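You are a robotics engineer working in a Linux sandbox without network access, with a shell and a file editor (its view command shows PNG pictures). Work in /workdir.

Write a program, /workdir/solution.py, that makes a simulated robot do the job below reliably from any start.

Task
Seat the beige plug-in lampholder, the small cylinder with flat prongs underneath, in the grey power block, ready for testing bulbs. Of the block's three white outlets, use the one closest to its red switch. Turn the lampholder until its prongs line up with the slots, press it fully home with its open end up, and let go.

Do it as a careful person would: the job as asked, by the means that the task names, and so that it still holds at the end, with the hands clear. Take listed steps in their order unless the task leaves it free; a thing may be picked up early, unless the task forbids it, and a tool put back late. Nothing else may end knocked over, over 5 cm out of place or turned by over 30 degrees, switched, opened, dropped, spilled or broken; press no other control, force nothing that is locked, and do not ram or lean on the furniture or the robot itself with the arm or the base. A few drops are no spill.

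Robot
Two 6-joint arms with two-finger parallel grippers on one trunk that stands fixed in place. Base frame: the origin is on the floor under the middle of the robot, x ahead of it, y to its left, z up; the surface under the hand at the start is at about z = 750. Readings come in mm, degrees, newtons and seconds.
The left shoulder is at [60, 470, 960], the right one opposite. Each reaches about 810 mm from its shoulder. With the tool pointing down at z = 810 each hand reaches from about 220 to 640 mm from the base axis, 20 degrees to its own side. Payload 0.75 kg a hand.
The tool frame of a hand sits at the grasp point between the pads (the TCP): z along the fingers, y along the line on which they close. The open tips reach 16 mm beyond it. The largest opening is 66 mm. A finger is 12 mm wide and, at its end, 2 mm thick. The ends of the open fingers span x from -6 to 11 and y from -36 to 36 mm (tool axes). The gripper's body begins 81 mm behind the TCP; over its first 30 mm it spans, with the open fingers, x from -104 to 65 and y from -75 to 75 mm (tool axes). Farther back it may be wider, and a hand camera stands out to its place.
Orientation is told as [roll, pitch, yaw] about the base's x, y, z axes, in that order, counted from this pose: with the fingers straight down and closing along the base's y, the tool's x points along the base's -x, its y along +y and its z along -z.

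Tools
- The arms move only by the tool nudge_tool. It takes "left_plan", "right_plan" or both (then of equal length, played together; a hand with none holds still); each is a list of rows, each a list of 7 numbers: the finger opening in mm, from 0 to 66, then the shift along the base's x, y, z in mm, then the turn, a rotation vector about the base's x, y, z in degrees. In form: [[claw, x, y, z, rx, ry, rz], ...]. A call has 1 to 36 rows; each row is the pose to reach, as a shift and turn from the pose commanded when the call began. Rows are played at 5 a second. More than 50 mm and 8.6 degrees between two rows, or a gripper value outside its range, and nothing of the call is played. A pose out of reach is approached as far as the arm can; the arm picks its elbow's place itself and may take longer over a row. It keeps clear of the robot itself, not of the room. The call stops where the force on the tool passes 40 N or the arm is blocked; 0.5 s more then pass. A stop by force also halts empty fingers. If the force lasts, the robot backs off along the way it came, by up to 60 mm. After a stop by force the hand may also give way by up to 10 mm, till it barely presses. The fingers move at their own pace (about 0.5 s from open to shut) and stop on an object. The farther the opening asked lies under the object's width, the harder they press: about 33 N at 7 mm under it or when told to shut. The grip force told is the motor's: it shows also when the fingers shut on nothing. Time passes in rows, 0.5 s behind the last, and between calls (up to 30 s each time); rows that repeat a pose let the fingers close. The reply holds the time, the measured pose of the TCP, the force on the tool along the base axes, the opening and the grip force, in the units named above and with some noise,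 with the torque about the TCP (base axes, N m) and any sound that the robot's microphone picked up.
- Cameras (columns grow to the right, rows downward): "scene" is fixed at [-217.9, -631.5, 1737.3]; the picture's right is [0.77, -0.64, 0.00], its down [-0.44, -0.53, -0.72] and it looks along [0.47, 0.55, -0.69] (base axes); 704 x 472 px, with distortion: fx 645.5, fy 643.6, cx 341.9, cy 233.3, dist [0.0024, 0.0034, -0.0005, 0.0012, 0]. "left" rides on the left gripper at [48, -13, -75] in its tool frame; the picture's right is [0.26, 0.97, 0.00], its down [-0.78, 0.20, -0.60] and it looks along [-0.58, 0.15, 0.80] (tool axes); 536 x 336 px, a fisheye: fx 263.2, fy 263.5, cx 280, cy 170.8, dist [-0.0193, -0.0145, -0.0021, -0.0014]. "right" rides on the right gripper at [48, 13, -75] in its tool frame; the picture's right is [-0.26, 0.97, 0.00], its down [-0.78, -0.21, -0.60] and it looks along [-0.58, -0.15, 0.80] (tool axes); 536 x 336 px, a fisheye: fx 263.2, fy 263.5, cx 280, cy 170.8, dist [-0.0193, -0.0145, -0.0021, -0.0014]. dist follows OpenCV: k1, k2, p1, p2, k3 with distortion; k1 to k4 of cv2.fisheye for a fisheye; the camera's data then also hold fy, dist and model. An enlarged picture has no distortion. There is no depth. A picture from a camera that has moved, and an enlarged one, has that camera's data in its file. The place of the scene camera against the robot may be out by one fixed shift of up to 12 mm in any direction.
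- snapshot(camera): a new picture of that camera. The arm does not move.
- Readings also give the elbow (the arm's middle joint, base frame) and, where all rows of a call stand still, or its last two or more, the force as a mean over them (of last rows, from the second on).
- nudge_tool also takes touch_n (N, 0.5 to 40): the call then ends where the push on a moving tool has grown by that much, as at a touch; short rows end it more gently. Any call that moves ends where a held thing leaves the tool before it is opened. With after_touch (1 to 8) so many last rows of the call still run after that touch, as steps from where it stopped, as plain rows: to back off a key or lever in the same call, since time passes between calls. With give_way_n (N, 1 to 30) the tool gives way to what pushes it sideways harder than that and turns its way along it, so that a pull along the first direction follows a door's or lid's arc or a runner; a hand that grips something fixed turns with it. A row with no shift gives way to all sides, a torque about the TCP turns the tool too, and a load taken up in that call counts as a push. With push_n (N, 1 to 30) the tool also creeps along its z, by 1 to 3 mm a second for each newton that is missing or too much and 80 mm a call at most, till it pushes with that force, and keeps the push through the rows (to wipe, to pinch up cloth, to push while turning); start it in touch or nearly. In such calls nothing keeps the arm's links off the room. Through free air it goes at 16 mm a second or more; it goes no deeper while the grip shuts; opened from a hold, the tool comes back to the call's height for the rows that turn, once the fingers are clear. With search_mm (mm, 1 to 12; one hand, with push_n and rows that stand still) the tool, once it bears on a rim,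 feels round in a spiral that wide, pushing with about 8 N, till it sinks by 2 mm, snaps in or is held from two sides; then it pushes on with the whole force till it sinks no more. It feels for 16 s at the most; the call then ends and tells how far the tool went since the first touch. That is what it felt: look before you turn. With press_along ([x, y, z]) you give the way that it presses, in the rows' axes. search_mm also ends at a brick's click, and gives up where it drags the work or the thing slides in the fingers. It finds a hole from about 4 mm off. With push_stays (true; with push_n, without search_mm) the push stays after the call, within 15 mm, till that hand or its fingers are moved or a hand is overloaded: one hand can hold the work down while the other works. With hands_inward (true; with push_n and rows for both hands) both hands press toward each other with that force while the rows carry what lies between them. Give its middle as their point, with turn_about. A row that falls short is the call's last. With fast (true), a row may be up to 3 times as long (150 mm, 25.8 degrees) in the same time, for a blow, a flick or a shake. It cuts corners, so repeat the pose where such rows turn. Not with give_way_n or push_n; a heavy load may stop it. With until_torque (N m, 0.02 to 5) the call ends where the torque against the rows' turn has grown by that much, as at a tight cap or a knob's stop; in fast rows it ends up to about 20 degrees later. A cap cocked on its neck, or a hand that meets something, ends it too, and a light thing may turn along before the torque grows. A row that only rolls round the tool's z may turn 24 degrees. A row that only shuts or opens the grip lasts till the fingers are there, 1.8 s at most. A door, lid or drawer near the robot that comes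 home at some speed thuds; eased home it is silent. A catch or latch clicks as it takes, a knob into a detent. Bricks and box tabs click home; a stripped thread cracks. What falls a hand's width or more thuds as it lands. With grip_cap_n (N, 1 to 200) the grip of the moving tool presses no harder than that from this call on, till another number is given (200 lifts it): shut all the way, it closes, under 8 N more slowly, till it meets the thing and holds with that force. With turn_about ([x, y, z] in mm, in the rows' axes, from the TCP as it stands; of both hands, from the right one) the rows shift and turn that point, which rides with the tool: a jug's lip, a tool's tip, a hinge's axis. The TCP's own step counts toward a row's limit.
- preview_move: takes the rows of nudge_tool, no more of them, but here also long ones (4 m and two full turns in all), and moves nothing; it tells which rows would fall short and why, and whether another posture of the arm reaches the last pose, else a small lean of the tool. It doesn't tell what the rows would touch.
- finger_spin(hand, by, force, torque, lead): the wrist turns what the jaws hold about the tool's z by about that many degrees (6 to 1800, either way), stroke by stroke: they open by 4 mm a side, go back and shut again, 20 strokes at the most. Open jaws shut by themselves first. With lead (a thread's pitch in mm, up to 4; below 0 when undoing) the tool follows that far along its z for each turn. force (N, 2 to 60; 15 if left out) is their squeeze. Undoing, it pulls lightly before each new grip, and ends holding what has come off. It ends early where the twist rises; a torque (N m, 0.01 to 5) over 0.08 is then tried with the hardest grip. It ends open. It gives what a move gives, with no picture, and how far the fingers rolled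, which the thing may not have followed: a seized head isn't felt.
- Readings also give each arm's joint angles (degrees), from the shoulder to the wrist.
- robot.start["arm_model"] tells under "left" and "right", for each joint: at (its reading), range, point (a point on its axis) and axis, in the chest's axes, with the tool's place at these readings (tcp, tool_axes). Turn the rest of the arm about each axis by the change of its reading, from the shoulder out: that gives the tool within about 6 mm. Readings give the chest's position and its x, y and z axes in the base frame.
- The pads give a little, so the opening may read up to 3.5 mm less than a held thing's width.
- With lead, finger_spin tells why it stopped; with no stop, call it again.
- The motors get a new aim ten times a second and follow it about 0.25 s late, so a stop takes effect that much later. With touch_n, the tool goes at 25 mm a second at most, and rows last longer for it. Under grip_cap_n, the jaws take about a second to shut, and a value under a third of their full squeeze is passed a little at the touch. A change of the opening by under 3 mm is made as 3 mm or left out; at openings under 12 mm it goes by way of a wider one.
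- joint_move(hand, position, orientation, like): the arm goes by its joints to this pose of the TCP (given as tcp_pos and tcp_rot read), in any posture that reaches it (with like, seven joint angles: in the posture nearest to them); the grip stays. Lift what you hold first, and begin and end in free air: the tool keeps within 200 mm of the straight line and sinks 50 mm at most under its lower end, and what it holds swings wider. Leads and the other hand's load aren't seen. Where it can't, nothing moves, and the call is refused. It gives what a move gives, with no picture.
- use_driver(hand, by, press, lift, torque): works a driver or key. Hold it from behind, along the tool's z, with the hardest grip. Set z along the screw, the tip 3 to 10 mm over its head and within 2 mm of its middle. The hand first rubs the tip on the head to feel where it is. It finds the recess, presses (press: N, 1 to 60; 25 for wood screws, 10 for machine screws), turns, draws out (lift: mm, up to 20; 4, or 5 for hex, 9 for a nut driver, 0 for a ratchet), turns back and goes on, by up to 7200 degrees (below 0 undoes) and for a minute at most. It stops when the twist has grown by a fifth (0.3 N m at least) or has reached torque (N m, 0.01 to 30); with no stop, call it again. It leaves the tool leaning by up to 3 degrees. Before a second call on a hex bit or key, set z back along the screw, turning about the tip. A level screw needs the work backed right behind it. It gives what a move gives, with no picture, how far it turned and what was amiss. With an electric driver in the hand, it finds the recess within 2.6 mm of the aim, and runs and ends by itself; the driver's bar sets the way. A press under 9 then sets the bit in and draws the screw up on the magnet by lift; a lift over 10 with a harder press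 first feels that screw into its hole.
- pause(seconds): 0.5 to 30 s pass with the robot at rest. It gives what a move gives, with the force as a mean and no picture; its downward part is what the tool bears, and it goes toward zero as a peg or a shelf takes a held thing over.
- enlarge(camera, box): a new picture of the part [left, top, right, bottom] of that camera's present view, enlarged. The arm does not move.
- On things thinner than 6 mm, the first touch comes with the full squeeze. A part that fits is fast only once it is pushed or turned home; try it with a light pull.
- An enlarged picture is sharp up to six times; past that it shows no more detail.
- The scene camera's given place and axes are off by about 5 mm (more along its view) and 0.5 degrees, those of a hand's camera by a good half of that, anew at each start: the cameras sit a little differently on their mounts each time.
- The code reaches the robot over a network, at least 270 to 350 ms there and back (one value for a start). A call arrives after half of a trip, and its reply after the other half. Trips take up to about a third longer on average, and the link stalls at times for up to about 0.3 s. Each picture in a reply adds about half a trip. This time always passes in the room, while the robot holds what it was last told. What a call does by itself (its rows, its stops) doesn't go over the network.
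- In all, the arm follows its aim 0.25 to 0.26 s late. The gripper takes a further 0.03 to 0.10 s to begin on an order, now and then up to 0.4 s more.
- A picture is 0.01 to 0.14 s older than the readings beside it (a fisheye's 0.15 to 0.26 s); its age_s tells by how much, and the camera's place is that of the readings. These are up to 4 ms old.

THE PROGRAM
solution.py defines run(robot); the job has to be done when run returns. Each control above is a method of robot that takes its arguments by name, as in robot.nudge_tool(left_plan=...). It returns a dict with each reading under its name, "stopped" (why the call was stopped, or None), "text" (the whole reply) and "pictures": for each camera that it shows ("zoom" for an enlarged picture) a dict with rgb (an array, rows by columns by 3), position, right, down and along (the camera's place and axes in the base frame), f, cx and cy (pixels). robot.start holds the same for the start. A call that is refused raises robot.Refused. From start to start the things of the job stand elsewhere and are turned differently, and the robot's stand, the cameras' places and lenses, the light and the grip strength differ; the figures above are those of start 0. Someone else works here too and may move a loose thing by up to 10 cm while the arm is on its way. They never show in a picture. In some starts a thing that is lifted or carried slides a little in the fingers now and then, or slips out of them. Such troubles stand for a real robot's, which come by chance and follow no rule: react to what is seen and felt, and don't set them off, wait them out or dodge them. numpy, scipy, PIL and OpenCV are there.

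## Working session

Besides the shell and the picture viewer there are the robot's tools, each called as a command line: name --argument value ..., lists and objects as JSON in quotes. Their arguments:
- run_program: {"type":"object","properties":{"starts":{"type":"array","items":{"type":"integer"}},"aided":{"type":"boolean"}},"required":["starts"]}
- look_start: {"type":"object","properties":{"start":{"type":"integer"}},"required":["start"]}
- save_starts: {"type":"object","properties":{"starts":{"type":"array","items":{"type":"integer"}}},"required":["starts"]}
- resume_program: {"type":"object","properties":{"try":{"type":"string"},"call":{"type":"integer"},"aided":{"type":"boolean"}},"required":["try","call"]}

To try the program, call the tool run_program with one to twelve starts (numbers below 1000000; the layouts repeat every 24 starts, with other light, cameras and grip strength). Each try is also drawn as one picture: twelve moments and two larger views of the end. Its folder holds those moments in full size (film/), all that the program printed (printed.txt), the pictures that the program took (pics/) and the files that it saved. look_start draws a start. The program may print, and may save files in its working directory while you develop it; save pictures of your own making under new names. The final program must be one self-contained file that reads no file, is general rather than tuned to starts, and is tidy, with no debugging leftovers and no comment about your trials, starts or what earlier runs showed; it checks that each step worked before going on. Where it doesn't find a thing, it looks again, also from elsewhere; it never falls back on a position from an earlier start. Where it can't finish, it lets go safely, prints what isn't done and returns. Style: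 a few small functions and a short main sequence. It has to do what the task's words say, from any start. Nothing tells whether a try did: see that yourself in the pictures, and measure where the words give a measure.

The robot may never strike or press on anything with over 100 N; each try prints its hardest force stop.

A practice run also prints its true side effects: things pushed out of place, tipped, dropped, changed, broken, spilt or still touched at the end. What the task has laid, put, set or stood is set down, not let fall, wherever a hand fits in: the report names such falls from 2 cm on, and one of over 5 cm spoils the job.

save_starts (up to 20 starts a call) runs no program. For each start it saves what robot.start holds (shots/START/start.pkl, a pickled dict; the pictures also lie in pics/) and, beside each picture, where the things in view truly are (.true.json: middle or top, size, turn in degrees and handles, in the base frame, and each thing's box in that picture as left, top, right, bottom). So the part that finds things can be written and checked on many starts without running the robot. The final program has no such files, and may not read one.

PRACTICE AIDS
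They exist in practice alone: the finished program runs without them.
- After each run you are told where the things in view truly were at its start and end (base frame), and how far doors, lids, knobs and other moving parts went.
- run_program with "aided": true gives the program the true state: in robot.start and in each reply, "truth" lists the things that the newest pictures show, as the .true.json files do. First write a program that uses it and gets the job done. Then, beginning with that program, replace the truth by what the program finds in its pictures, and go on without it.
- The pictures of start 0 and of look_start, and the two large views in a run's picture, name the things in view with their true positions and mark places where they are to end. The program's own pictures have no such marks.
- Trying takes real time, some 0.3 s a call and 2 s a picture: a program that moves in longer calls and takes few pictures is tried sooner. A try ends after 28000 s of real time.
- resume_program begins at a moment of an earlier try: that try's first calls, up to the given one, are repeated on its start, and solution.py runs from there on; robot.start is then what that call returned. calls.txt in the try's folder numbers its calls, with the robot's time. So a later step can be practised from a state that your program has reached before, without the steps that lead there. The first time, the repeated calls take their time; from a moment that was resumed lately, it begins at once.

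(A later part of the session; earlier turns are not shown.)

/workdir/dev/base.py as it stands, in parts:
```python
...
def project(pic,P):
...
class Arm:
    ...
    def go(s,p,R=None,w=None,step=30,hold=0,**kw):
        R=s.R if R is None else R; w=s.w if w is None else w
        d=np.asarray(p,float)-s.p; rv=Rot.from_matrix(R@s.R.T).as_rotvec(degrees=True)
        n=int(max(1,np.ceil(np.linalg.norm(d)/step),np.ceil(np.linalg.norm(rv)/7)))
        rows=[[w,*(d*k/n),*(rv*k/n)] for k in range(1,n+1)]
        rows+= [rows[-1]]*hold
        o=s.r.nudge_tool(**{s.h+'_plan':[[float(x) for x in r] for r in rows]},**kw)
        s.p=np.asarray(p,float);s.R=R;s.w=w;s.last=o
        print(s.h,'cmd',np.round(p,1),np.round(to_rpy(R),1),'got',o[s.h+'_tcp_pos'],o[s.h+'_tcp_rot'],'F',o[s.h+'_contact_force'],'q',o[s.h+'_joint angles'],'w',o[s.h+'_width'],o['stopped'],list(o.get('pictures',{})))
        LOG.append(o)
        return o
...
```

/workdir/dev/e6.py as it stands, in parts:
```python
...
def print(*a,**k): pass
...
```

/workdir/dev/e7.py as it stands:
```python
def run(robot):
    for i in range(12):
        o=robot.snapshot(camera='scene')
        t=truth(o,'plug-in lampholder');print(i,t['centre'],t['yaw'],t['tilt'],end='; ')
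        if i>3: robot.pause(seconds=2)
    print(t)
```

View /workdir/m.png

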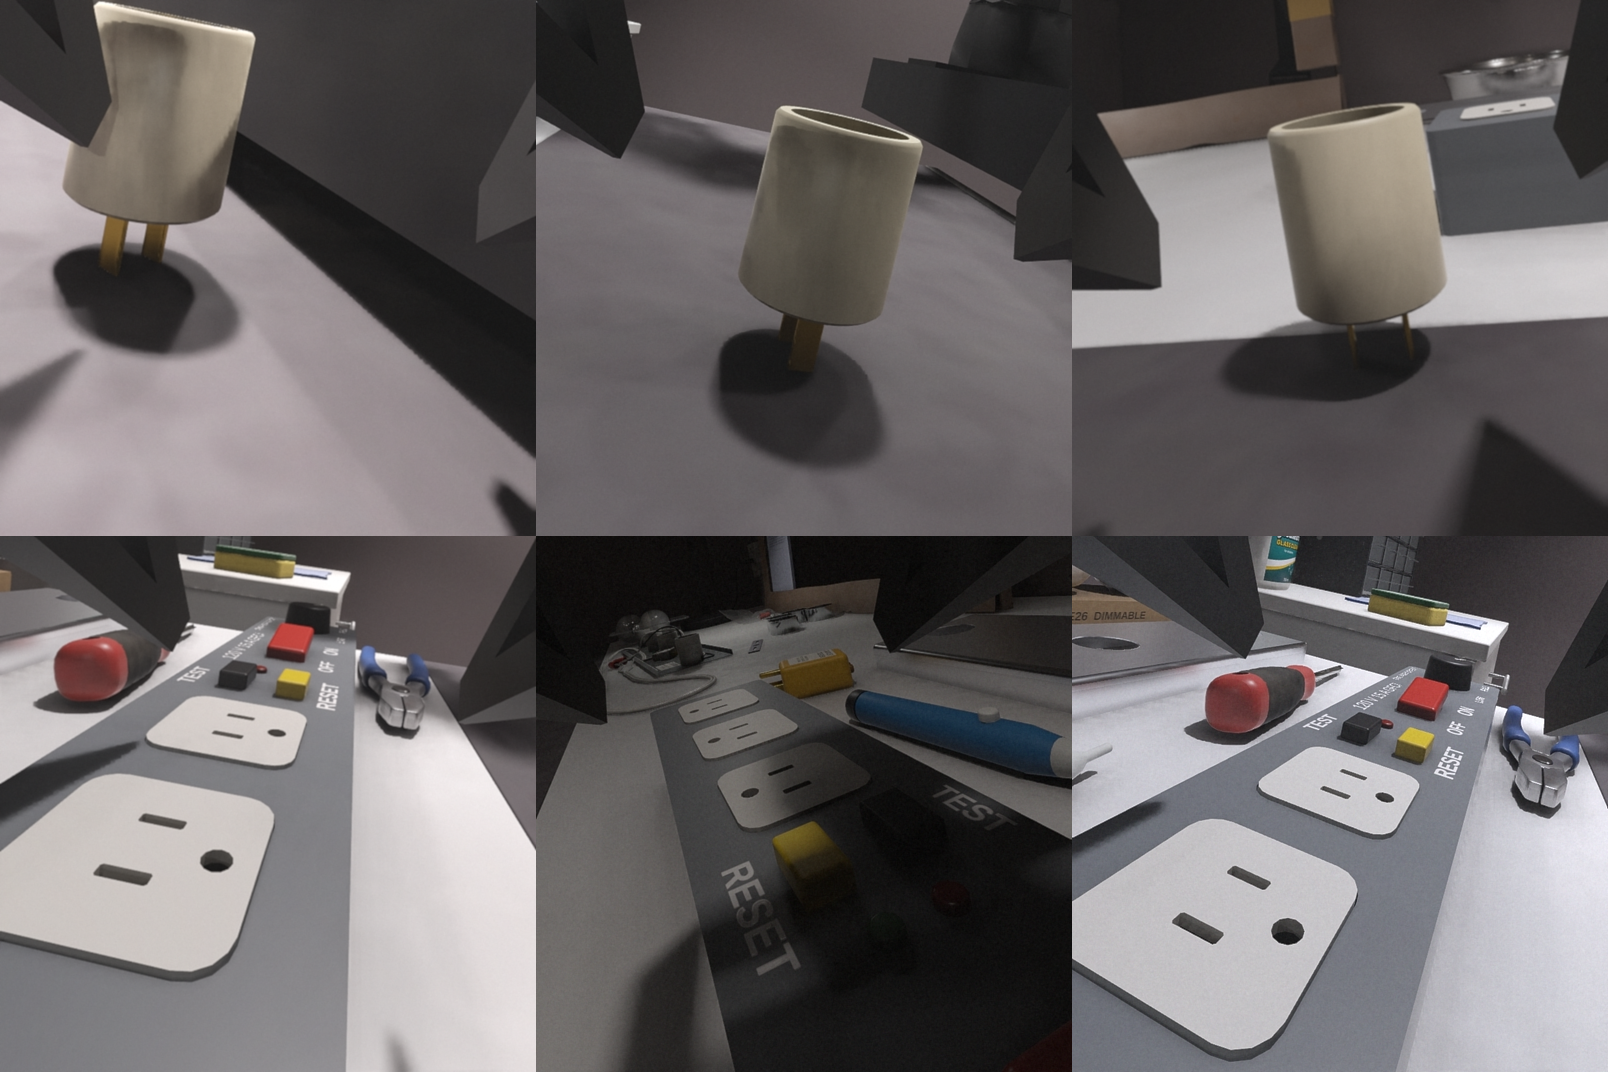

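```bash
cd /workdir && cat > t.py <<'EOF'
import pickle,json,glob
exec(open('dev/base.py').read())
def chroma(px):
    px=np.asarray(px,float).reshape(-1,3);m=np.median(px,0)+4
    return np.r_[m[1]-4,np.log(m[0]/m[1]),np.log(m[1]/m[2])]
def patch(pic,P,r=2):
    u,v=np.round(project(pic,P)).astype(int);im=pic['rgb']
    if not(r<=u<im.shape[1]-r and r<=v<im.shape[0]-r): return None
    return im[v-r:v+r+1,u-r:u+r+1]
for s in range(0,40):
    st=pickle.load(open(f'shots/{s}/start.pkl','rb'))
    for cam in ['left','right']:
        f=glob.glob(f'shots/{s}/pics/*{cam}.true.json')[0];T=json.load(open(f))
        T=T['things'] if isinstance(T,dict) else T
        t=[x for x in T if x['name']=='plug-in lampholder']
        if not t: continue
        b=t[0]['box'];im=st['pictures'][cam]['rgb']
        sub=im[int(b[1]):int(b[3])+1,int(b[0]):int(b[2])+1].astype(float)+4
        if sub.size==0: continue
        v=np.log(sub[...,1]/sub[...,2]);sel=v>np.percentile(v,60)
        bright=im[im[...,1]>np.percentile(im[...,1],85)]
        print(s,cam[0],'body',np.round(chroma(sub[sel]-4),2),'white',np.round(chroma(bright),2),'all',np.round(chroma(im[im[...,1]>15]),2))
EOF
python3 t.py | head -40
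```

```text
0 r body [33.    0.05  0.06] white [2.46e+02 2.00e-02 3.00e-02] all [1.12e+02 6.00e-02 6.00e-02]
1 l body [9.7e+01 8.0e-02 2.0e-02] white [254.   0.   0.] all [1.05e+02 6.00e-02 1.00e-02]
1 r body [1.35e+02 1.30e-01 2.00e-01] white [255.   0.   0.] all [1.41e+02 3.00e-02 1.00e-02]
2 l body [1.71e+02 1.00e-02 0.00e+00] white [ 2.32e+02 -0.00e+00 -1.00e-02] all [ 9.3e+01  4.0e-02 -1.0e-02]
4 l body [1.21e+02 8.00e-02 1.30e-01] white [2.5e+02 1.0e-02 0.0e+00] all [1.01e+02 6.00e-02 0.00e+00]
4 r body [1.01e+02 6.00e-02 1.20e-01] white [ 2.43e+02 -1.00e-02 -1.00e-02] all [1.24e+02 5.00e-02 3.00e-02]
5 l body [1.405e+02 1.100e-01 1.400e-01] white [2.31e+02 7.00e-02 4.00e-02] all [9.2e+01 1.3e-01 4.0e-02]
6 l body [8.3e+01 8.0e-02 1.0e-02] white [ 2.54e+02 -1.00e-02  0.00e+00] all [1.04e+02 4.00e-02 1.00e-02]
6 r body [126.     0.18   0.23] white [ 2.45e+02  1.00e-02 -1.00e-02] all [1.25e+02 5.00e-02 2.00e-02]
7 l body [1.15e+02 6.00e-02 1.20e-01] white [236.  -0.  -0.] all [9.8e+01 5.0e-02 0.0e+00]
7 r body [1.06e+02 3.00e-02 1.30e-01] white [ 2.34e+02 -3.00e-02 -3.00e-02] all [ 1.24e+02  2.00e-02 -2.00e-02]
8 l body [1.17e+02 9.00e-02 1.20e-01] white [254.   0.   0.] all [1.08e+02 7.00e-02 2.00e-02]
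8 r body [91.    0.13  0.16] white [2.34e+02 4.00e-02 2.00e-02] all [1.25e+02 1.00e-01 3.00e-02]
9 l body [1.39e+02 8.00e-02 1.30e-01] white [2.44e+02 2.00e-02 2.00e-02] all [9.8e+01 8.0e-02 2.0e-02]
10 r body [1.85e+02 5.00e-02 1.10e-01] white [2.44e+02 1.00e-02 1.00e-02] all [1.26e+02 5.00e-02 2.00e-02]
11 l body [1.41e+02 7.00e-02 1.10e-01] white [ 2.5e+02  1.0e-02 -1.0e-02] all [ 1.07e+02  7.00e-02 -1.00e-02]
11 r body [2.02e+02 5.00e-02 1.00e-01] white [254.   0.   0.] all [1.32e+02 6.00e-02 0.00e+00]
12 l body [1.11e+02 6.00e-02 8.00e-02] white [ 2.36e+02 -0.00e+00 -4.00e-02] all [ 9.4e+01  5.0e-02 -4.0e-02]Traceback (most recent call last):
  File "/workdir/t.py", line 17, in <module>
    b=t[0]['box'];im=st['pictures'][cam]['rgb']
      ~~~~^^^^^^^
KeyError: 'box'
```

```bash
cd /workdir && cat > t.py <<'EOF'
import pickle
exec(open('dev/base.py').read())
rows=[]
for s in [1,12,16,19]:
    D=pickle.load(open(f'runs/009_start{s}/log.pkl','rb'))['D']
    r=[]
    for n,pic in [D[1],D[2]]:
        im=cv2.GaussianBlur(pic['rgb'].astype(np.float32),(0,0),1)+8
        u=np.log(im[...,0]/im[...,1]);v=np.log(im[...,1]/im[...,2])
        ok=(im[...,1]>25)&(im.max(-1)<255)
        u-=np.median(u[ok]);v-=np.median(v[ok])
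        m=np.dstack([128+u*400,128+v*500,128-v*500]).clip(0,255).astype(np.uint8)
        r+=[pic['rgb'],m]
    rows.append(np.hstack(r))
cv2.imwrite('m.png',cv2.resize(np.vstack(rows)[...,::-1],None,fx=.8,fy=.8,interpolation=cv2.INTER_AREA))
EOF
python3 t.py
```

```text
(no output)
```

View /workdir/m.png

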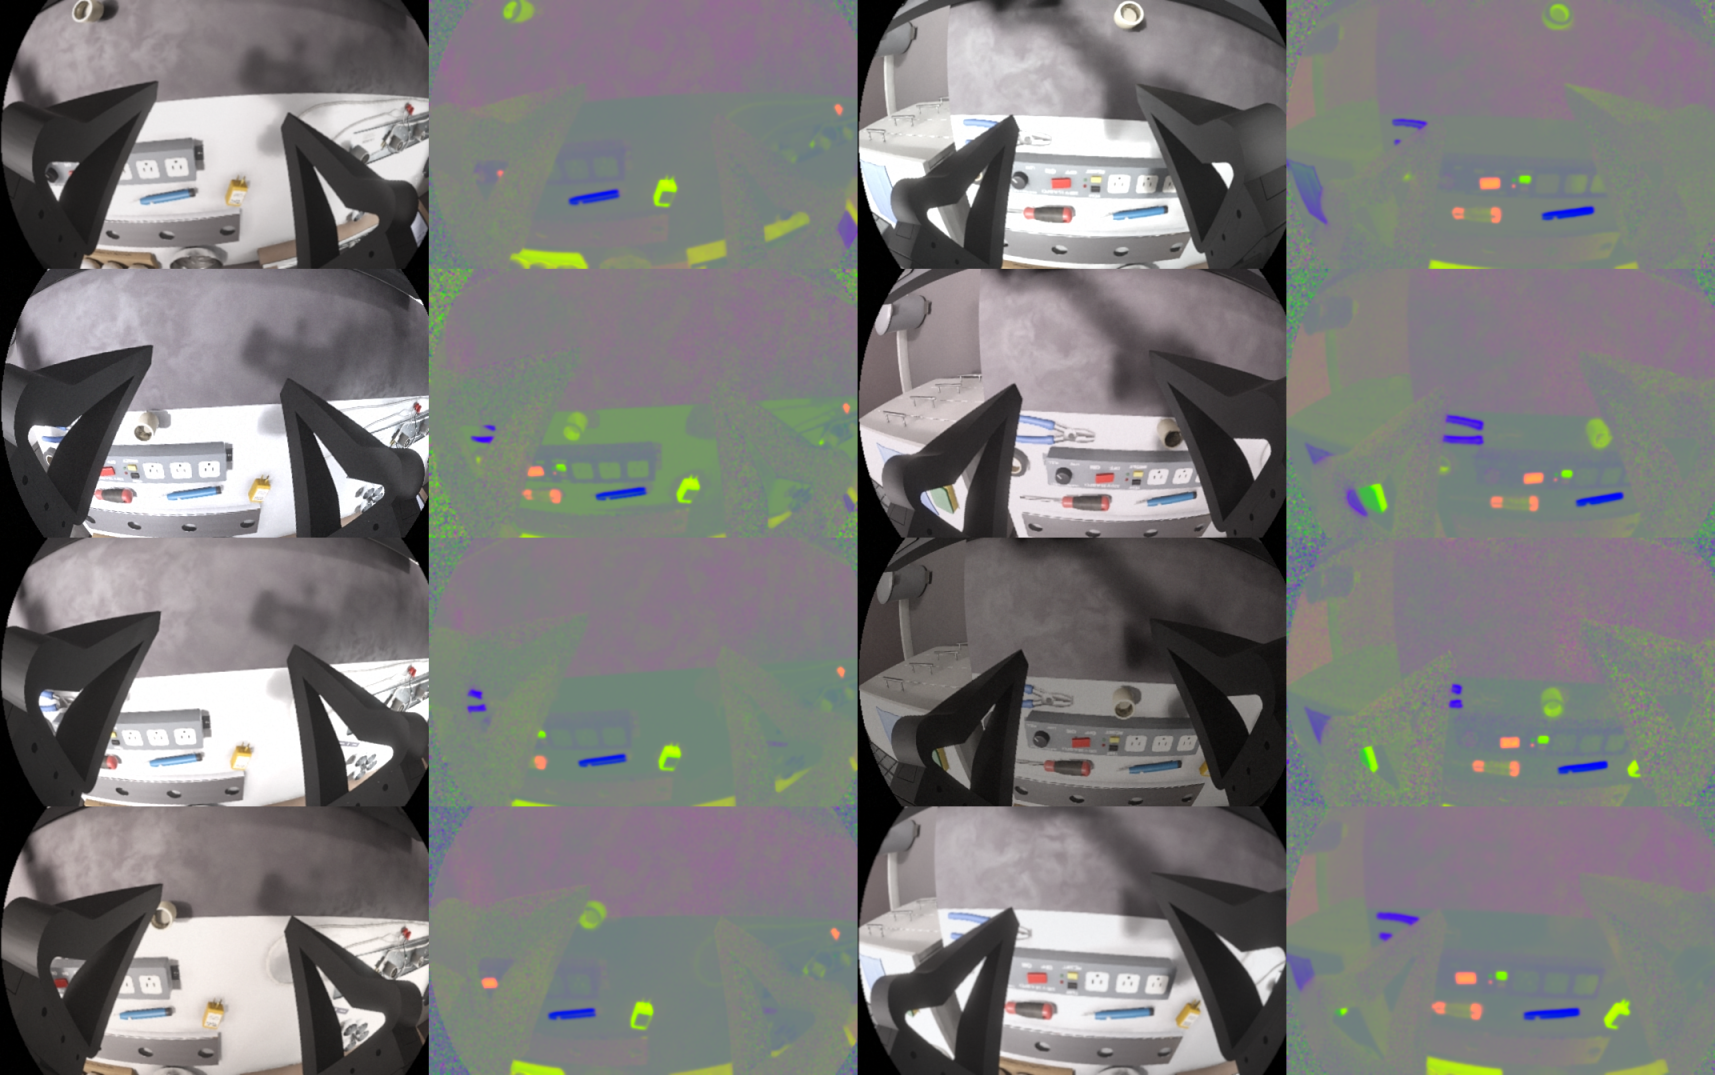

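```bash
mkdir -p /workdir/src && cd /workdir && cat > src/a_geom.py <<'EOF'
"""Seat the plug-in lampholder in the outlet next to the power block's red switch.

The hand takes the lampholder from the side with leaning fingers, so that its own
camera sees prongs and slots in one picture.  The arm's readings are a few degrees
out, so every fine move is measured in that camera.  Poses are 4 x 4 matrices (mm).
"""
import itertools

import cv2
import numpy as np
from scipy.spatial.transform import Rotation

TABLE_Z = 750.0
# Lampholder: origin in the middle of its underside, z to the open end, prongs apart along y.
RADIUS, HEIGHT, PRONG_LENGTH, PRONG_GAP = 17.5, 41.0, 16.0, 6.35
# Block: origin on the face of the outlet to be used, z up, y away from the switch.
FACE_Z = TABLE_Z + 40.0
OUTLETS_Y = (0.0, 50.0, 100.0)
SWITCH, RESET = np.array([0.0, -97.0, 8.0]), np.array([-10.0, -39.0, 4.0])


# ---------------------------------------------------------------- geometry

def pose(shift=(0, 0, 0), turn=(0, 0, 0)):
    """The pose with this position and rotation vector (degrees)."""
    T = np.eye(4)
    T[:3, :3] = Rotation.from_rotvec(np.asarray(turn, float), degrees=True).as_matrix()
    T[:3, 3] = shift
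    return T


def place(T, points):
    return np.asarray(points, float) @ T[:3, :3].T + T[:3, 3]


def difference(a, b):
    """Shift and rotation vector, in base axes, that lead from pose a to pose b."""
    turn = Rotation.from_matrix(b[:3, :3] @ a[:3, :3].T).as_rotvec(degrees=True)
    return np.r_[b[:3, 3] - a[:3, 3], turn]


def moved(T, step):
    """Pose T after a shift and a turn about its own origin, both in base axes."""
    return pose(T[:3, 3] + step[:3], step[3:]) @ pose(-T[:3, 3]) @ T


DOWN = pose(turn=(0, 180, 0))
inv, norm = np.linalg.inv, np.linalg.norm


def leaning(position, azimuth, lean):
    """Tool pose whose fingers point down and, by lean degrees, toward the azimuth."""
    return pose(position, (0, 0, azimuth)) @ pose(turn=(0, -lean, 0)) @ DOWN


def ring(radius, z=0.0, count=48):
    a = np.linspace(0, 2 * np.pi, count, endpoint=False)
    return np.c_[radius * np.cos(a), radius * np.sin(a), np.full(count, z)]


def corners(low, high):
    return np.array(list(itertools.product(*zip(low, high))), float)


def rounded_square(half_x, half_y, radius):
    arc = ring(radius, count=16) @ pose(turn=(0, 0, 11.25))[:3, :3].T
    return arc + np.sign(arc) * (half_x - radius, half_y - radius, 0)


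def project(pic, points):
    """Pixels of base-frame points in a picture."""
    x, y, z = np.moveaxis((points - np.asarray(pic["position"]))
                          @ np.array([pic["right"], pic["down"], pic["along"]]).T, -1, 0)
    if pic.get("model") == "fisheye":
        r = np.hypot(x, y) + 1e-9
        angle = np.minimum(np.arctan2(r, z), 1.4)
        scale = angle * np.polyval([*pic["dist"][::-1], 1], angle ** 2) / r
    else:
        scale = 1 / np.maximum(z, 1e-3)
    return np.stack([pic["cx"] + pic["f"] * x * scale,
                     pic["cy"] + pic.get("fy", pic["f"]) * y * scale], -1)
EOF
cat > src/b_vision.py <<'EOF'


# ---------------------------------------------------------------- pictures

BODY = np.vstack([ring(RADIUS - 1), ring(RADIUS, 1), ring(RADIUS, HEIGHT - 1), ring(RADIUS - 1, HEIGHT)])
PRONGS = [corners((-3.2, y - 0.75, -PRONG_LENGTH), (3.2, y + 0.75, 0)) for y in (-PRONG_GAP, PRONG_GAP)]
PLATE = rounded_square(18, 18, 6)
HOLES = [ring(2.5, count=12) + (-11.5, 0, 0)] + [
    rounded_square(3.95, 1.2, 0.1) + (0, y, 0) for y in (-PRONG_GAP, PRONG_GAP)]


def colour_cast(pic):
    """Gains that make the mostly grey room look grey in this camera."""
    rgb = pic["rgb"].reshape(-1, 3).astype(np.float32)
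    rgb = rgb[(rgb.min(1) > 20) & (rgb.max(1) < 245)]
    return np.median(rgb[:, 1:2] / rgb, 0)


def balanced(pic, cast, blur):
    rgb = pic["rgb"].astype(np.float32)
    rgb = np.where(rgb.min(2, keepdims=True) > 245, rgb, rgb * cast)
    return cv2.GaussianBlur(rgb, (0, 0), blur)


def tints(rgb):
    """Redness and yellowness of each pixel, whatever its brightness."""
    log = np.log(rgb + 8)
    return log[..., 0] - log[..., 1], log[..., 1] - log[..., 2]


def ramp(value, low, high):
    return np.clip((value - low) / (high - low), 0, 1)


def beige(rgb):
    red, yellow = tints(rgb)
    return ramp(yellow, 0.04, 0.10) * ramp(red - yellow, 0.15, 0.05)


def sample(image, pixels):
    """Values at these pixels; NaN outside the picture."""
    return cv2.remap(image, pixels.astype(np.float32), None, cv2.INTER_LINEAR,
                     borderMode=cv2.BORDER_CONSTANT, borderValue=(np.nan,) * 3)


def hull(pic, T, points):
    """The points of a convex shape at pose T that form its outline in the picture."""
    pixels = project(pic, place(T, points)).astype(np.float32)
    return points[cv2.convexHull(pixels, clockwise=True, returnPoints=False)[:, 0]]


def cover(pic, T, *shapes):
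    """Mask of the pixels that convex shapes at pose T cover."""
    mask = np.zeros(pic["rgb"].shape[:2], np.uint8)
    for points in shapes:
        pixels = project(pic, place(T, hull(pic, T, points))).clip(-1e4, 1e4)
        cv2.fillConvexPoly(mask, np.round(pixels * 8).astype(np.int32), 1, shift=3)
    return mask > 0


def along(polygon, spacing=1.0):
    """Evenly spaced points on a closed polygon, and its direction at each."""
    closed = np.vstack([polygon, polygon[:1]])
    length = np.r_[0, np.cumsum(norm(np.diff(closed, axis=0), axis=1))]
    marks = np.arange(spacing / 2, length[-1], spacing)
    points, ahead = (np.stack([np.interp(marks + d, length, c) for c in closed.T], 1) for d in (0, 0.05))
    return points, ahead - points


def fit_edges(pic, image, outline, start, reaches, leeway):
    """Move a pose until its outline lies on the edges where the image falls off outward.

    outline(T) gives points and directions in the thing's own frame, reaches how far (pixels)
    edges are sought in each round, leeway how far (mm, degrees) the pose may be from start.
    Returns the pose and how many outline points lie on an edge, of how many in view.
    """
    T, stiffness = start, np.diag(1 / np.square(np.asarray(leeway, float)))
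    for reach in reaches:
        points, directions = outline(T)
        pixels = project(pic, place(T, points))
        tangent = project(pic, place(T, points + directions)) - pixels
        normal = tangent[:, ::-1] * (-1, 1) / (norm(tangent, axis=1, keepdims=True) + 1e-9)
        offsets = np.linspace(-reach, reach, 41)
        profile = sample(image, pixels[:, None] + normal[:, None] * offsets[:, None])
        fall = np.nan_to_num(profile[:, :-4] - profile[:, 4:])
        best = (fall * (1 - 0.5 * (offsets[2:-2] / reach) ** 2)).argmax(1)
        visible = np.isfinite(profile[:, 16:25]).all(1)
        if visible.sum() < 20:
            return start, 0, 0
        strength = fall[np.arange(len(best)), best] * visible
        trust = ramp(strength / (np.percentile(strength[visible], 75) + 1e-6), 0.1, 0.3)
        gap = offsets[2:-2][best]
        slopes = np.stack([((project(pic, place(moved(T, step), points)) - pixels) * normal).sum(1) * 10
                           for step in 0.1 * np.eye(6)], 1)
        step, spread = np.zeros(6), reach / 2
        for _ in range(5):
            weight = trust / (1 + ((gap - slopes @ step) / spread) ** 2) ** 2 / reach ** 2
            step = np.linalg.solve(slopes.T * weight @ slopes + stiffness,
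                                   slopes.T * weight @ gap + stiffness @ difference(T, start))
            spread = max(0.7 * spread, 1.0)
        T = moved(T, step)
    return T, int((trust * (abs(gap - slopes @ step) < 1.5)).sum()), int(visible.sum())
EOF
cat > dev/load.py <<'EOF'
import pickle,glob,time
for f in sorted(glob.glob('/workdir/src/[a-d]_*.py')): exec(open(f).read())
np.set_printoptions(suppress=True,precision=2,linewidth=200)
def draw(pic,T,shapes,im=None,col=(0,255,0),convex=True,gain=1):
    im=np.ascontiguousarray((pic['rgb']*float(gain)).clip(0,255).astype(np.uint8)) if im is None else im
    for s in shapes:
        p=project(pic,place(T,hull(pic,T,s) if convex else s)).clip(-1e4,1e4)
        cv2.polylines(im,[np.round(p*8).astype(np.int32)],True,col,1,cv2.LINE_AA,3)
    return im
def montage(ims,cols,out='/workdir/m.png',scale=1):
    h=max(i.shape[0] for i in ims);w=max(i.shape[1] for i in ims)
    ims=[np.pad(i,((0,h-i.shape[0]),(0,w-i.shape[1]),(0,0))) for i in ims]
    while len(ims)%cols: ims.append(np.zeros_like(ims[0]))
    m=np.vstack([np.hstack(ims[i:i+cols]) for i in range(0,len(ims),cols)])
    cv2.imwrite(out,cv2.resize(m[...,::-1],None,fx=scale,fy=scale,interpolation=cv2.INTER_AREA))
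EOF
cat > t.py <<'EOF'
exec(open('dev/load.py').read())
ims=[]
for s in [1,7,19,4,12,16]:
    L=pickle.load(open(f'runs/009_start{s}/log.pkl','rb'));D=dict(L['D'])
    st=pickle.load(open(f'shots/{s}/start.pkl','rb'))
    cast=colour_cast(st['pictures'][L['h']]);print(s,cast,colour_cast(D['side']),colour_cast(D['block']))
    pic=D['sidezoom'];rgb=balanced(pic,cast,2)
    r,y=tints(rgb)
    ims+=[pic['rgb'],(np.dstack([beige(rgb),ramp(y,-.1,.4),ramp(r+y,.4,.9)])*255).astype(np.uint8)]
montage(ims,4,scale=.7)
EOF
python3 t.py
```

```text
1 [0.95 1.   1.  ] [0.94 1.   1.  ] [0.95 1.   1.  ]
7 [0.97 1.   1.  ] [0.96 1.   1.  ] [0.98 1.   1.  ]
19 [0.96 1.   0.99] [0.94 1.   1.  ] [0.97 1.   1.  ]
4 [0.97 1.   1.  ] [0.97 1.   1.  ] [0.97 1.   1.  ]
12 [0.97 1.   0.95] [0.96 1.   0.96] [0.98 1.   0.96]
16 [0.94 1.   1.02] [0.92 1.   1.02] [0.94 1.   1.03]
```

View /workdir/m.png

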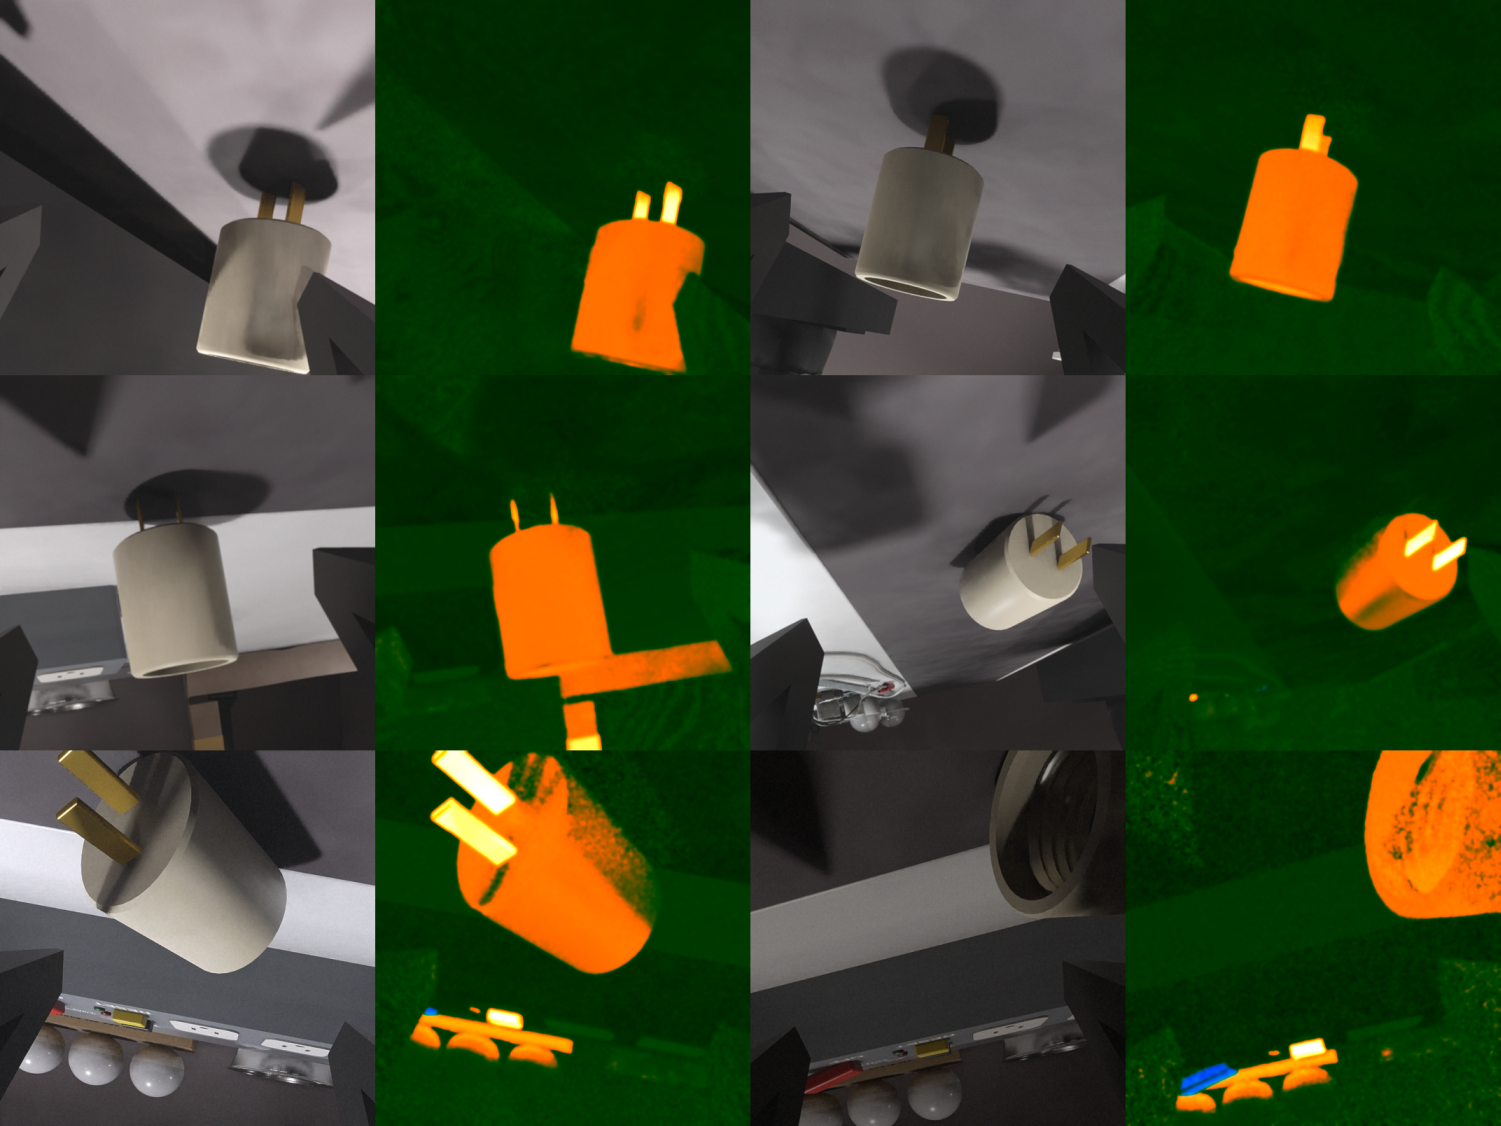

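```bash
cd /workdir && python3 - <<'EOF'
s=open('src/b_vision.py').read()
s=s.replace('''        fall = np.nan_to_num(profile[:, :-4] - profile[:, 4:])
''','''        fall = np.nan_to_num(profile[:, :-4] - profile[:, 4:])
        if image.ndim == 3:
            fall, profile = norm(fall, axis=2), profile[..., 0]
''')
s=s.replace("Move a pose until its outline lies on the edges where the image falls off outward.","Move a pose until its outline lies on edges: of colour, or where a grey image falls outward.")
open('src/b_vision.py','w').write(s)
EOF
cat > src/c_lamp.py <<'EOF'


# ---------------------------------------------------------------- seeing the lampholder

MIDDLE = (0, 0, HEIGHT / 2)
END_FOR_END = pose((0, 0, HEIGHT), (180, 0, 0))


def edge_colours(rgb):
    """Brightness and tints, scaled so that an edge in any of them counts alike."""
    red, yellow = tints(rgb)
    return np.dstack([np.log(rgb[..., 1] + 8), 2 * red, 4 * np.minimum(yellow, 0.25)])


def fit_body(pic, rgb, start, leeway, rough):
    """Fit the body's outline; returns its pose and the share of the outline that was found."""
    def outline(T):
        return along(hull(pic, T, BODY))
    size = pic["f"] * RADIUS / norm(place(start, MIDDLE) - pic["position"])
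    if rough:
        reaches = size * np.array([0.7, 0.6, 0.5, 0.35, 0.25, 0.15])
        start = fit_edges(pic, cv2.blur(beige(rgb), (7, 7)), outline, start, reaches, leeway)[0]
    T, found, visible = fit_edges(pic, edge_colours(rgb), outline, start, (10, 7, 5, 4, 4), leeway)
    return T, found / (visible + 20) * beige(rgb)[cover(pic, T, BODY)].sum() / (cover(pic, T, BODY).sum() + 1)


def fit_prongs(pic, rgb, T):
    """Turn the pose about its axis to where the prongs cover brass; returns it and that area (mm²)."""
    red, yellow = tints(rgb)
    on_body = cover(pic, T, BODY)
    brass = np.where(on_body, ramp(red + yellow, 0.4, 0.8), ramp(red + yellow, 0.05, 0.45)) - 0.5
    if place(inv(T), pic["position"])[2] > 0:
        brass[on_body] = 0
    turns = np.arange(0, 180, 2)
    scores = np.array([brass[cover(pic, T @ pose(turn=(0, 0, a)), *PRONGS)].sum() for a in turns])
    scores = sum(np.roll(scores, k) for k in (-1, 0, 1)) / 3
    pixel = norm(T[:3, 3] - pic["position"]) / pic["f"]
    return T @ pose(turn=(0, 0, turns[scores.argmax()])), 2 * scores.max() * pixel ** 2


def ray(pic, pixel):
    """Unit vector through a pixel of an enlarged picture."""
    d = ((pixel[0] - pic["cx"]) * np.asarray(pic["right"]) + (pixel[1] - pic["cy"]) * np.asarray(pic["down"])
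         + pic["f"] * np.asarray(pic["along"]))
    return d / norm(d)


def see_resting(pic, cast, near):
    """Pose of the lampholder standing or lying near a point, with how well body and prongs fit."""
    rgb = balanced(pic, cast, 1.2)
    distance = norm(near - pic["position"])
    width = int(1.5 * pic["f"] * RADIUS / distance) | 1
    centre = pic["position"] + distance * ray(pic, cv2.minMaxLoc(cv2.GaussianBlur(beige(rgb), (0, 0), width / 3))[3])
    turns = [(0, 0, 0)] + [90 * d for d in ring(1, count=12)[:6]]
    fits = [fit_body(pic, rgb, pose(centre, t) @ pose(np.negative(MIDDLE)), (60, 60, 60, 3, 3, 20), True)
            for t in turns]
    T, quality = max(fits, key=lambda fit: fit[1])
    ends = [T] if T[2, 2] > 0.7 else [T, T @ END_FOR_END]
    T, prongs = max((fit_prongs(pic, rgb, end) for end in ends), key=lambda fit: fit[1])
    return T, quality, prongs
EOF
cat > t.py <<'EOF'
exec(open('dev/load.py').read())
ims=[]
for s in [1,7,19,4,12,16]:
    L=pickle.load(open(f'runs/009_start{s}/log.pkl','rb'));D=dict(L['D'])
    st=pickle.load(open(f'shots/{s}/start.pkl','rb'))
    cast=colour_cast(st['pictures'][L['h']])
    pic=D['sidezoom'];t=time.time()
    T,q,pr=see_resting(pic,cast,np.array(L['L']['centre']))
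    print(s,round(time.time()-t,2),'q',round(q,2),'pr',round(pr,1),place(T,(0,0,12.5)),L['L']['centre'],'axis',T[:3,2],'yaw',round(np.degrees(np.arctan2(T[1,1],T[0,1]))%180),L['L']['yaw']%180)
    ims.append(draw(pic,T,[BODY]+PRONGS))
montage(ims,3,scale=1)
EOF
python3 t.py
```

```text
1 0.45 q 0.58 pr 63.1 [255.35 -54.8  793.05] [225.0, -52.0, 778.0] axis [0.02 0.02 1.  ] yaw 29 27.0
7 0.3 q 0.71 pr 51.0 [330.23 -15.33 775.81] [335.0, -16.0, 778.0] axis [-0.03 -0.01  1.  ] yaw 89 94.0
19 0.28 q 0.78 pr -6.2 [373.06  35.98 775.19] [375.0, 40.0, 778.0] axis [ 0.   -0.03  1.  ] yaw 104 106.0
4 0.28 q 0.68 pr 64.5 [311.37  92.05 770.83] [348.0, 67.0, 778.0] axis [0.36 0.93 0.  ] yaw 159 150.0
12 0.3 q 0.65 pr 159.0 [409.9    1.58 766.34] [452.0, 8.0, 778.0] axis [ 0.82  0.57 -0.01] yaw 122 111.0
16 0.32 q 0.44 pr -0.2 [467.88 -28.85 747.82] [461.0, -76.0, 778.0] axis [-0.91  0.41 -0.  ] yaw 66 161.0
```

View /workdir/m.png

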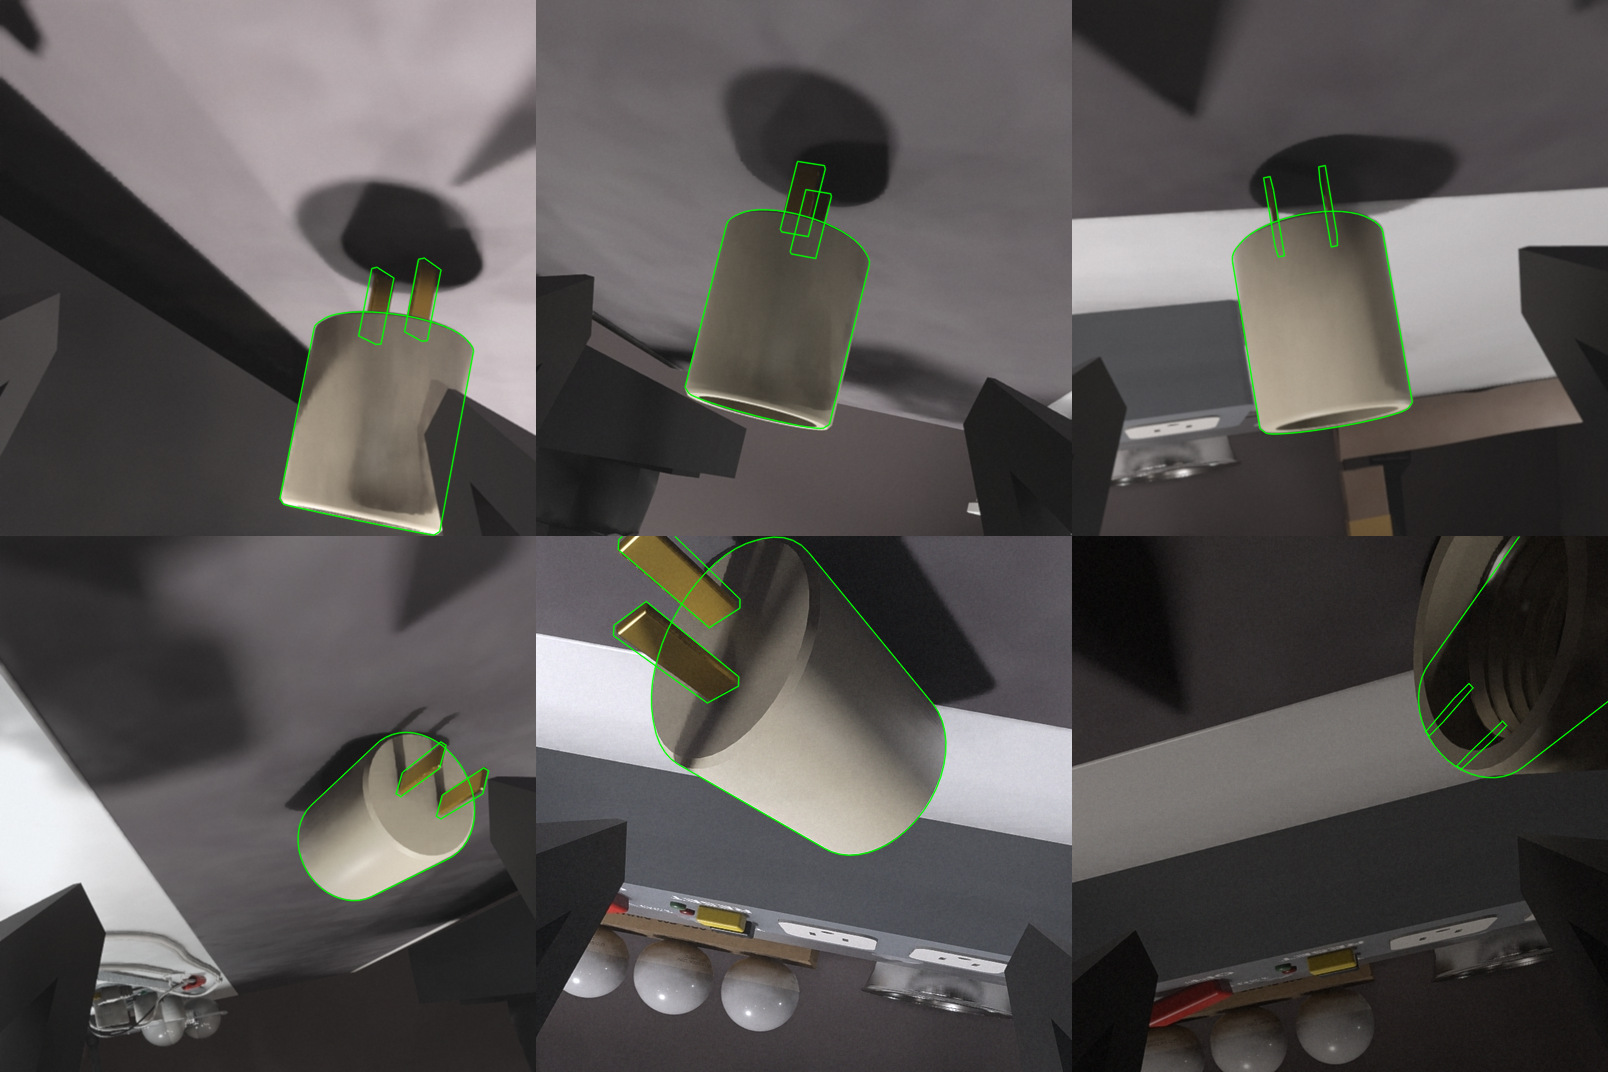

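```bash
cd /workdir && cat > src/d_block.py <<'EOF'


# ---------------------------------------------------------------- seeing the block

def grid(half, step, middle=(0, 0)):
    """Points of a level square; columns run along x, rows along y."""
    marks = np.arange(-half, half + 1, step, dtype=np.float32)
    x, y = np.meshgrid(marks + middle[0], marks + middle[1])
    return np.dstack([x, y, 0 * x])


def contrast(brightness):
    """How much brighter each place is than its surroundings; 0 where it is unknown (NaN)."""
    known = np.isfinite(brightness).astype(np.float32)
    values = np.nan_to_num(brightness)
    around = cv2.blur(values, (13, 13)) / (cv2.blur(known, (13, 13)) + 1e-6)
    return np.clip((values - around) / 0.2, -1, 1) * known


def block_pattern():
    """The block's top from above, 2 mm a pixel: white outlets, red switch, yellow button."""
    x, y, _ = np.moveaxis(grid(126, 2)[:, 50:-50], 2, 0)
    plates = sum((abs(x) < 18) & (abs(y - middle) < 18) for middle in OUTLETS_Y).astype(np.float32)
    red = (abs(x - SWITCH[0]) < 10) & (abs(y - SWITCH[1]) < 15)
    yellow = (abs(x - RESET[0]) < 8) & (abs(y - RESET[1]) < 8)
    return np.dstack([contrast(plates), 1.5 * red, 3 * yellow]).astype(np.float32)


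def block_marks(rgb):
    red, yellow = tints(rgb)
    return np.dstack([ramp(red - yellow, 0.2, 0.5), ramp(yellow - red, 0.15, 0.4)])


def match_block(pic, rgb, frames, reach):
    """The block pose, within reach (mm) of one of these poses, that best fits its pattern."""
    brightness, marks, pattern = np.log(rgb[..., 1] + 8), block_marks(rgb), block_pattern()
    points = grid(reach + 126, 2)[:, 50:-50]
    best = (-np.inf, None)
    for frame in frames:
        face, raised = (project(pic, place(frame, points + (0, 0, z))) for z in (0, 5))
        view = np.dstack([contrast(sample(brightness, face)), np.nan_to_num(sample(marks, raised))])
        _, score, _, spot = cv2.minMaxLoc(cv2.matchTemplate(view, pattern, cv2.TM_CCORR))
        if score > best[0]:
            best = score, frame @ pose((2 * spot[0] - reach, 2 * spot[1] - reach, 0))
    return best[1]


def fit_block(pic, rgb, start, leeway, reaches_mm):
    """Fit the outlets' edges; returns the pose and the length of edge (mm) that was found."""
    def outline(polygons):
        parts = [along(polygon + (0, y, 0)) for y in OUTLETS_Y for polygon in polygons]
        return lambda T: map(np.vstack, zip(*parts))
    brightness = np.log(rgb[..., 1] + 8)
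    scale = pic["f"] / norm(start[:3, 3] - pic["position"])
    T = fit_edges(pic, brightness, outline([PLATE]), start, scale * np.array(reaches_mm), leeway)[0]
    return fit_edges(pic, brightness, outline([PLATE] + [hole[::-1] for hole in HOLES]), T, (5, 4, 3, 3), leeway)[:2]


def switch_end_seen(pic, rgb, T):
    """Whether the red switch, or the yellow button before it, shows where this pose puts it."""
    marks = block_marks(rgb)
    return any(np.nan_to_num(sample(marks, project(pic, place(T, grid(6, 1) + spot)))[..., k]).mean() > 0.3
               for k, spot in enumerate((SWITCH, RESET)))
EOF
cat > t.py <<'EOF'
exec(open('dev/load.py').read())
ims=[]
SH=[p+(0,y,0) for y in OUTLETS_Y for p in [PLATE]+HOLES]+[ring(3)+SWITCH,ring(3)+RESET]
for s in [1,7,19,4,12,16]:
    L=pickle.load(open(f'runs/009_start{s}/log.pkl','rb'));D=dict(L['D'])
    st=pickle.load(open(f'shots/{s}/start.pkl','rb'))
    pic=D['survey'];cast=colour_cast(pic);t=time.time()
    rgb=balanced(pic,cast,.7)
    T=match_block(pic,rgb,[pose((480,0,FACE_Z),(0,0,a)) for a in range(0,360,6)],200)
    T2,n=fit_block(pic,rgb,T,(30,30,30,4,4,6),(8,6,4))
    print(s,round(time.time()-t,2),T[:3,3],T2[:3,3],L['O'],difference(np.eye(4),T2)[3:],n,switch_end_seen(pic,rgb,T2))
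    ims.append(draw(pic,T2,SH,convex=False))
    if 'blockzoom' not in D: continue
    pic=D['block'];t=time.time();cast=colour_cast(st['pictures'][L['h']]);rgb=balanced(pic,cast,.7)
    eye=np.array(pic['position'])
    frames=[pose(eye,r)@pose(-eye)@T2 for r in itertools.product((-6,-3,0,3,6),(-6,-3,0,3,6),(-6,0,6))]
    T=match_block(pic,rgb,frames,60)
    T3,n=fit_block(pic,rgb,T,(30,30,30,4,4,6),(8,6,4,3,2))
    z=D['blockzoom'];T4,n4=fit_block(z,balanced(z,cast,1),T3,(5,5,5,2,2,2),(2,1))
    print('   ',round(time.time()-t,2),T[:3,3],T3[:3,3],T4[:3,3],difference(np.eye(4),T3)[3:],difference(np.eye(4),T4)[3:],n,n4,switch_end_seen(pic,rgb,T3))
    ims.append(draw(pic,T3,SH,convex=False))
montage(ims,3,scale=1)
EOF
python3 t.py
```

```text
1 1.35 [498. -68. 790.] [499.04 -65.81 789.22] [490. -45. 790.] [-4.35 -4.06 -2.32] 480 True
    0.65 [506.19 -54.57 799.85] [504.59 -38.64 805.66] [504.91 -38.5  805.82] [-4.19  3.02  3.4 ] [-4.1   3.41  3.61] 358 357 True
7 1.37 [528. -46. 790.] [530.72 -45.09 785.33] [540. -45. 790.] [ 0.51  0.58 -0.69] 565 True
    0.62 [539.77 -45.16 791.37] [541.56 -45.73 789.69] [541.4  -45.34 789.92] [ 1.99 -1.6  -0.83] [ 1.94 -1.35 -1.01] 560 386 True
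19 1.49 [ 484. -102.  790.] [ 480.33 -102.83  792.85] [490. -95. 790.] [ 0.11 -1.53 -1.68] 563 True
    0.63 [485.29 -97.97 786.07] [486.45 -96.16 786.09] [486.47 -95.96 786.28] [ 1.65 -0.58 -2.17] [ 1.62 -0.43 -2.16] 561 343 True
4 1.38 [484. -44. 790.] [480.87 -44.62 792.33] [490. -45. 790.] [-0.13 -0.51 -1.42] 539 True
    0.58 [486.72 -50.77 792.39] [488.45 -47.09 789.89] [488.28 -46.86 789.98] [ 0.48  0.72 -1.62] [ 0.63  0.69 -1.54] 523 564 True
12 1.36 [552.  12. 790.] [542.89   8.58 799.8 ] [540.   5. 790.] [ 0.08 -2.08 -0.25] 436 True
    0.9 [539.63  14.57 795.89] [540.39  11.38 793.46] [540.8   11.45 793.31] [-0.31  0.03  1.23] [-0.37  0.1   1.3 ] 329 361 True
16 1.42 [548. -26. 790.] [541.73 -30.25 795.9 ] [540. -45. 790.] [ 2.09 -2.34 -0.01] 565 True
    0.69 [541.01 -48.24 793.43] [541.4  -44.45 792.29] [541.2  -44.27 792.47] [ 0.17 -1.3  -1.45] [ 0.3  -1.24 -1.42] 523 561 True
```

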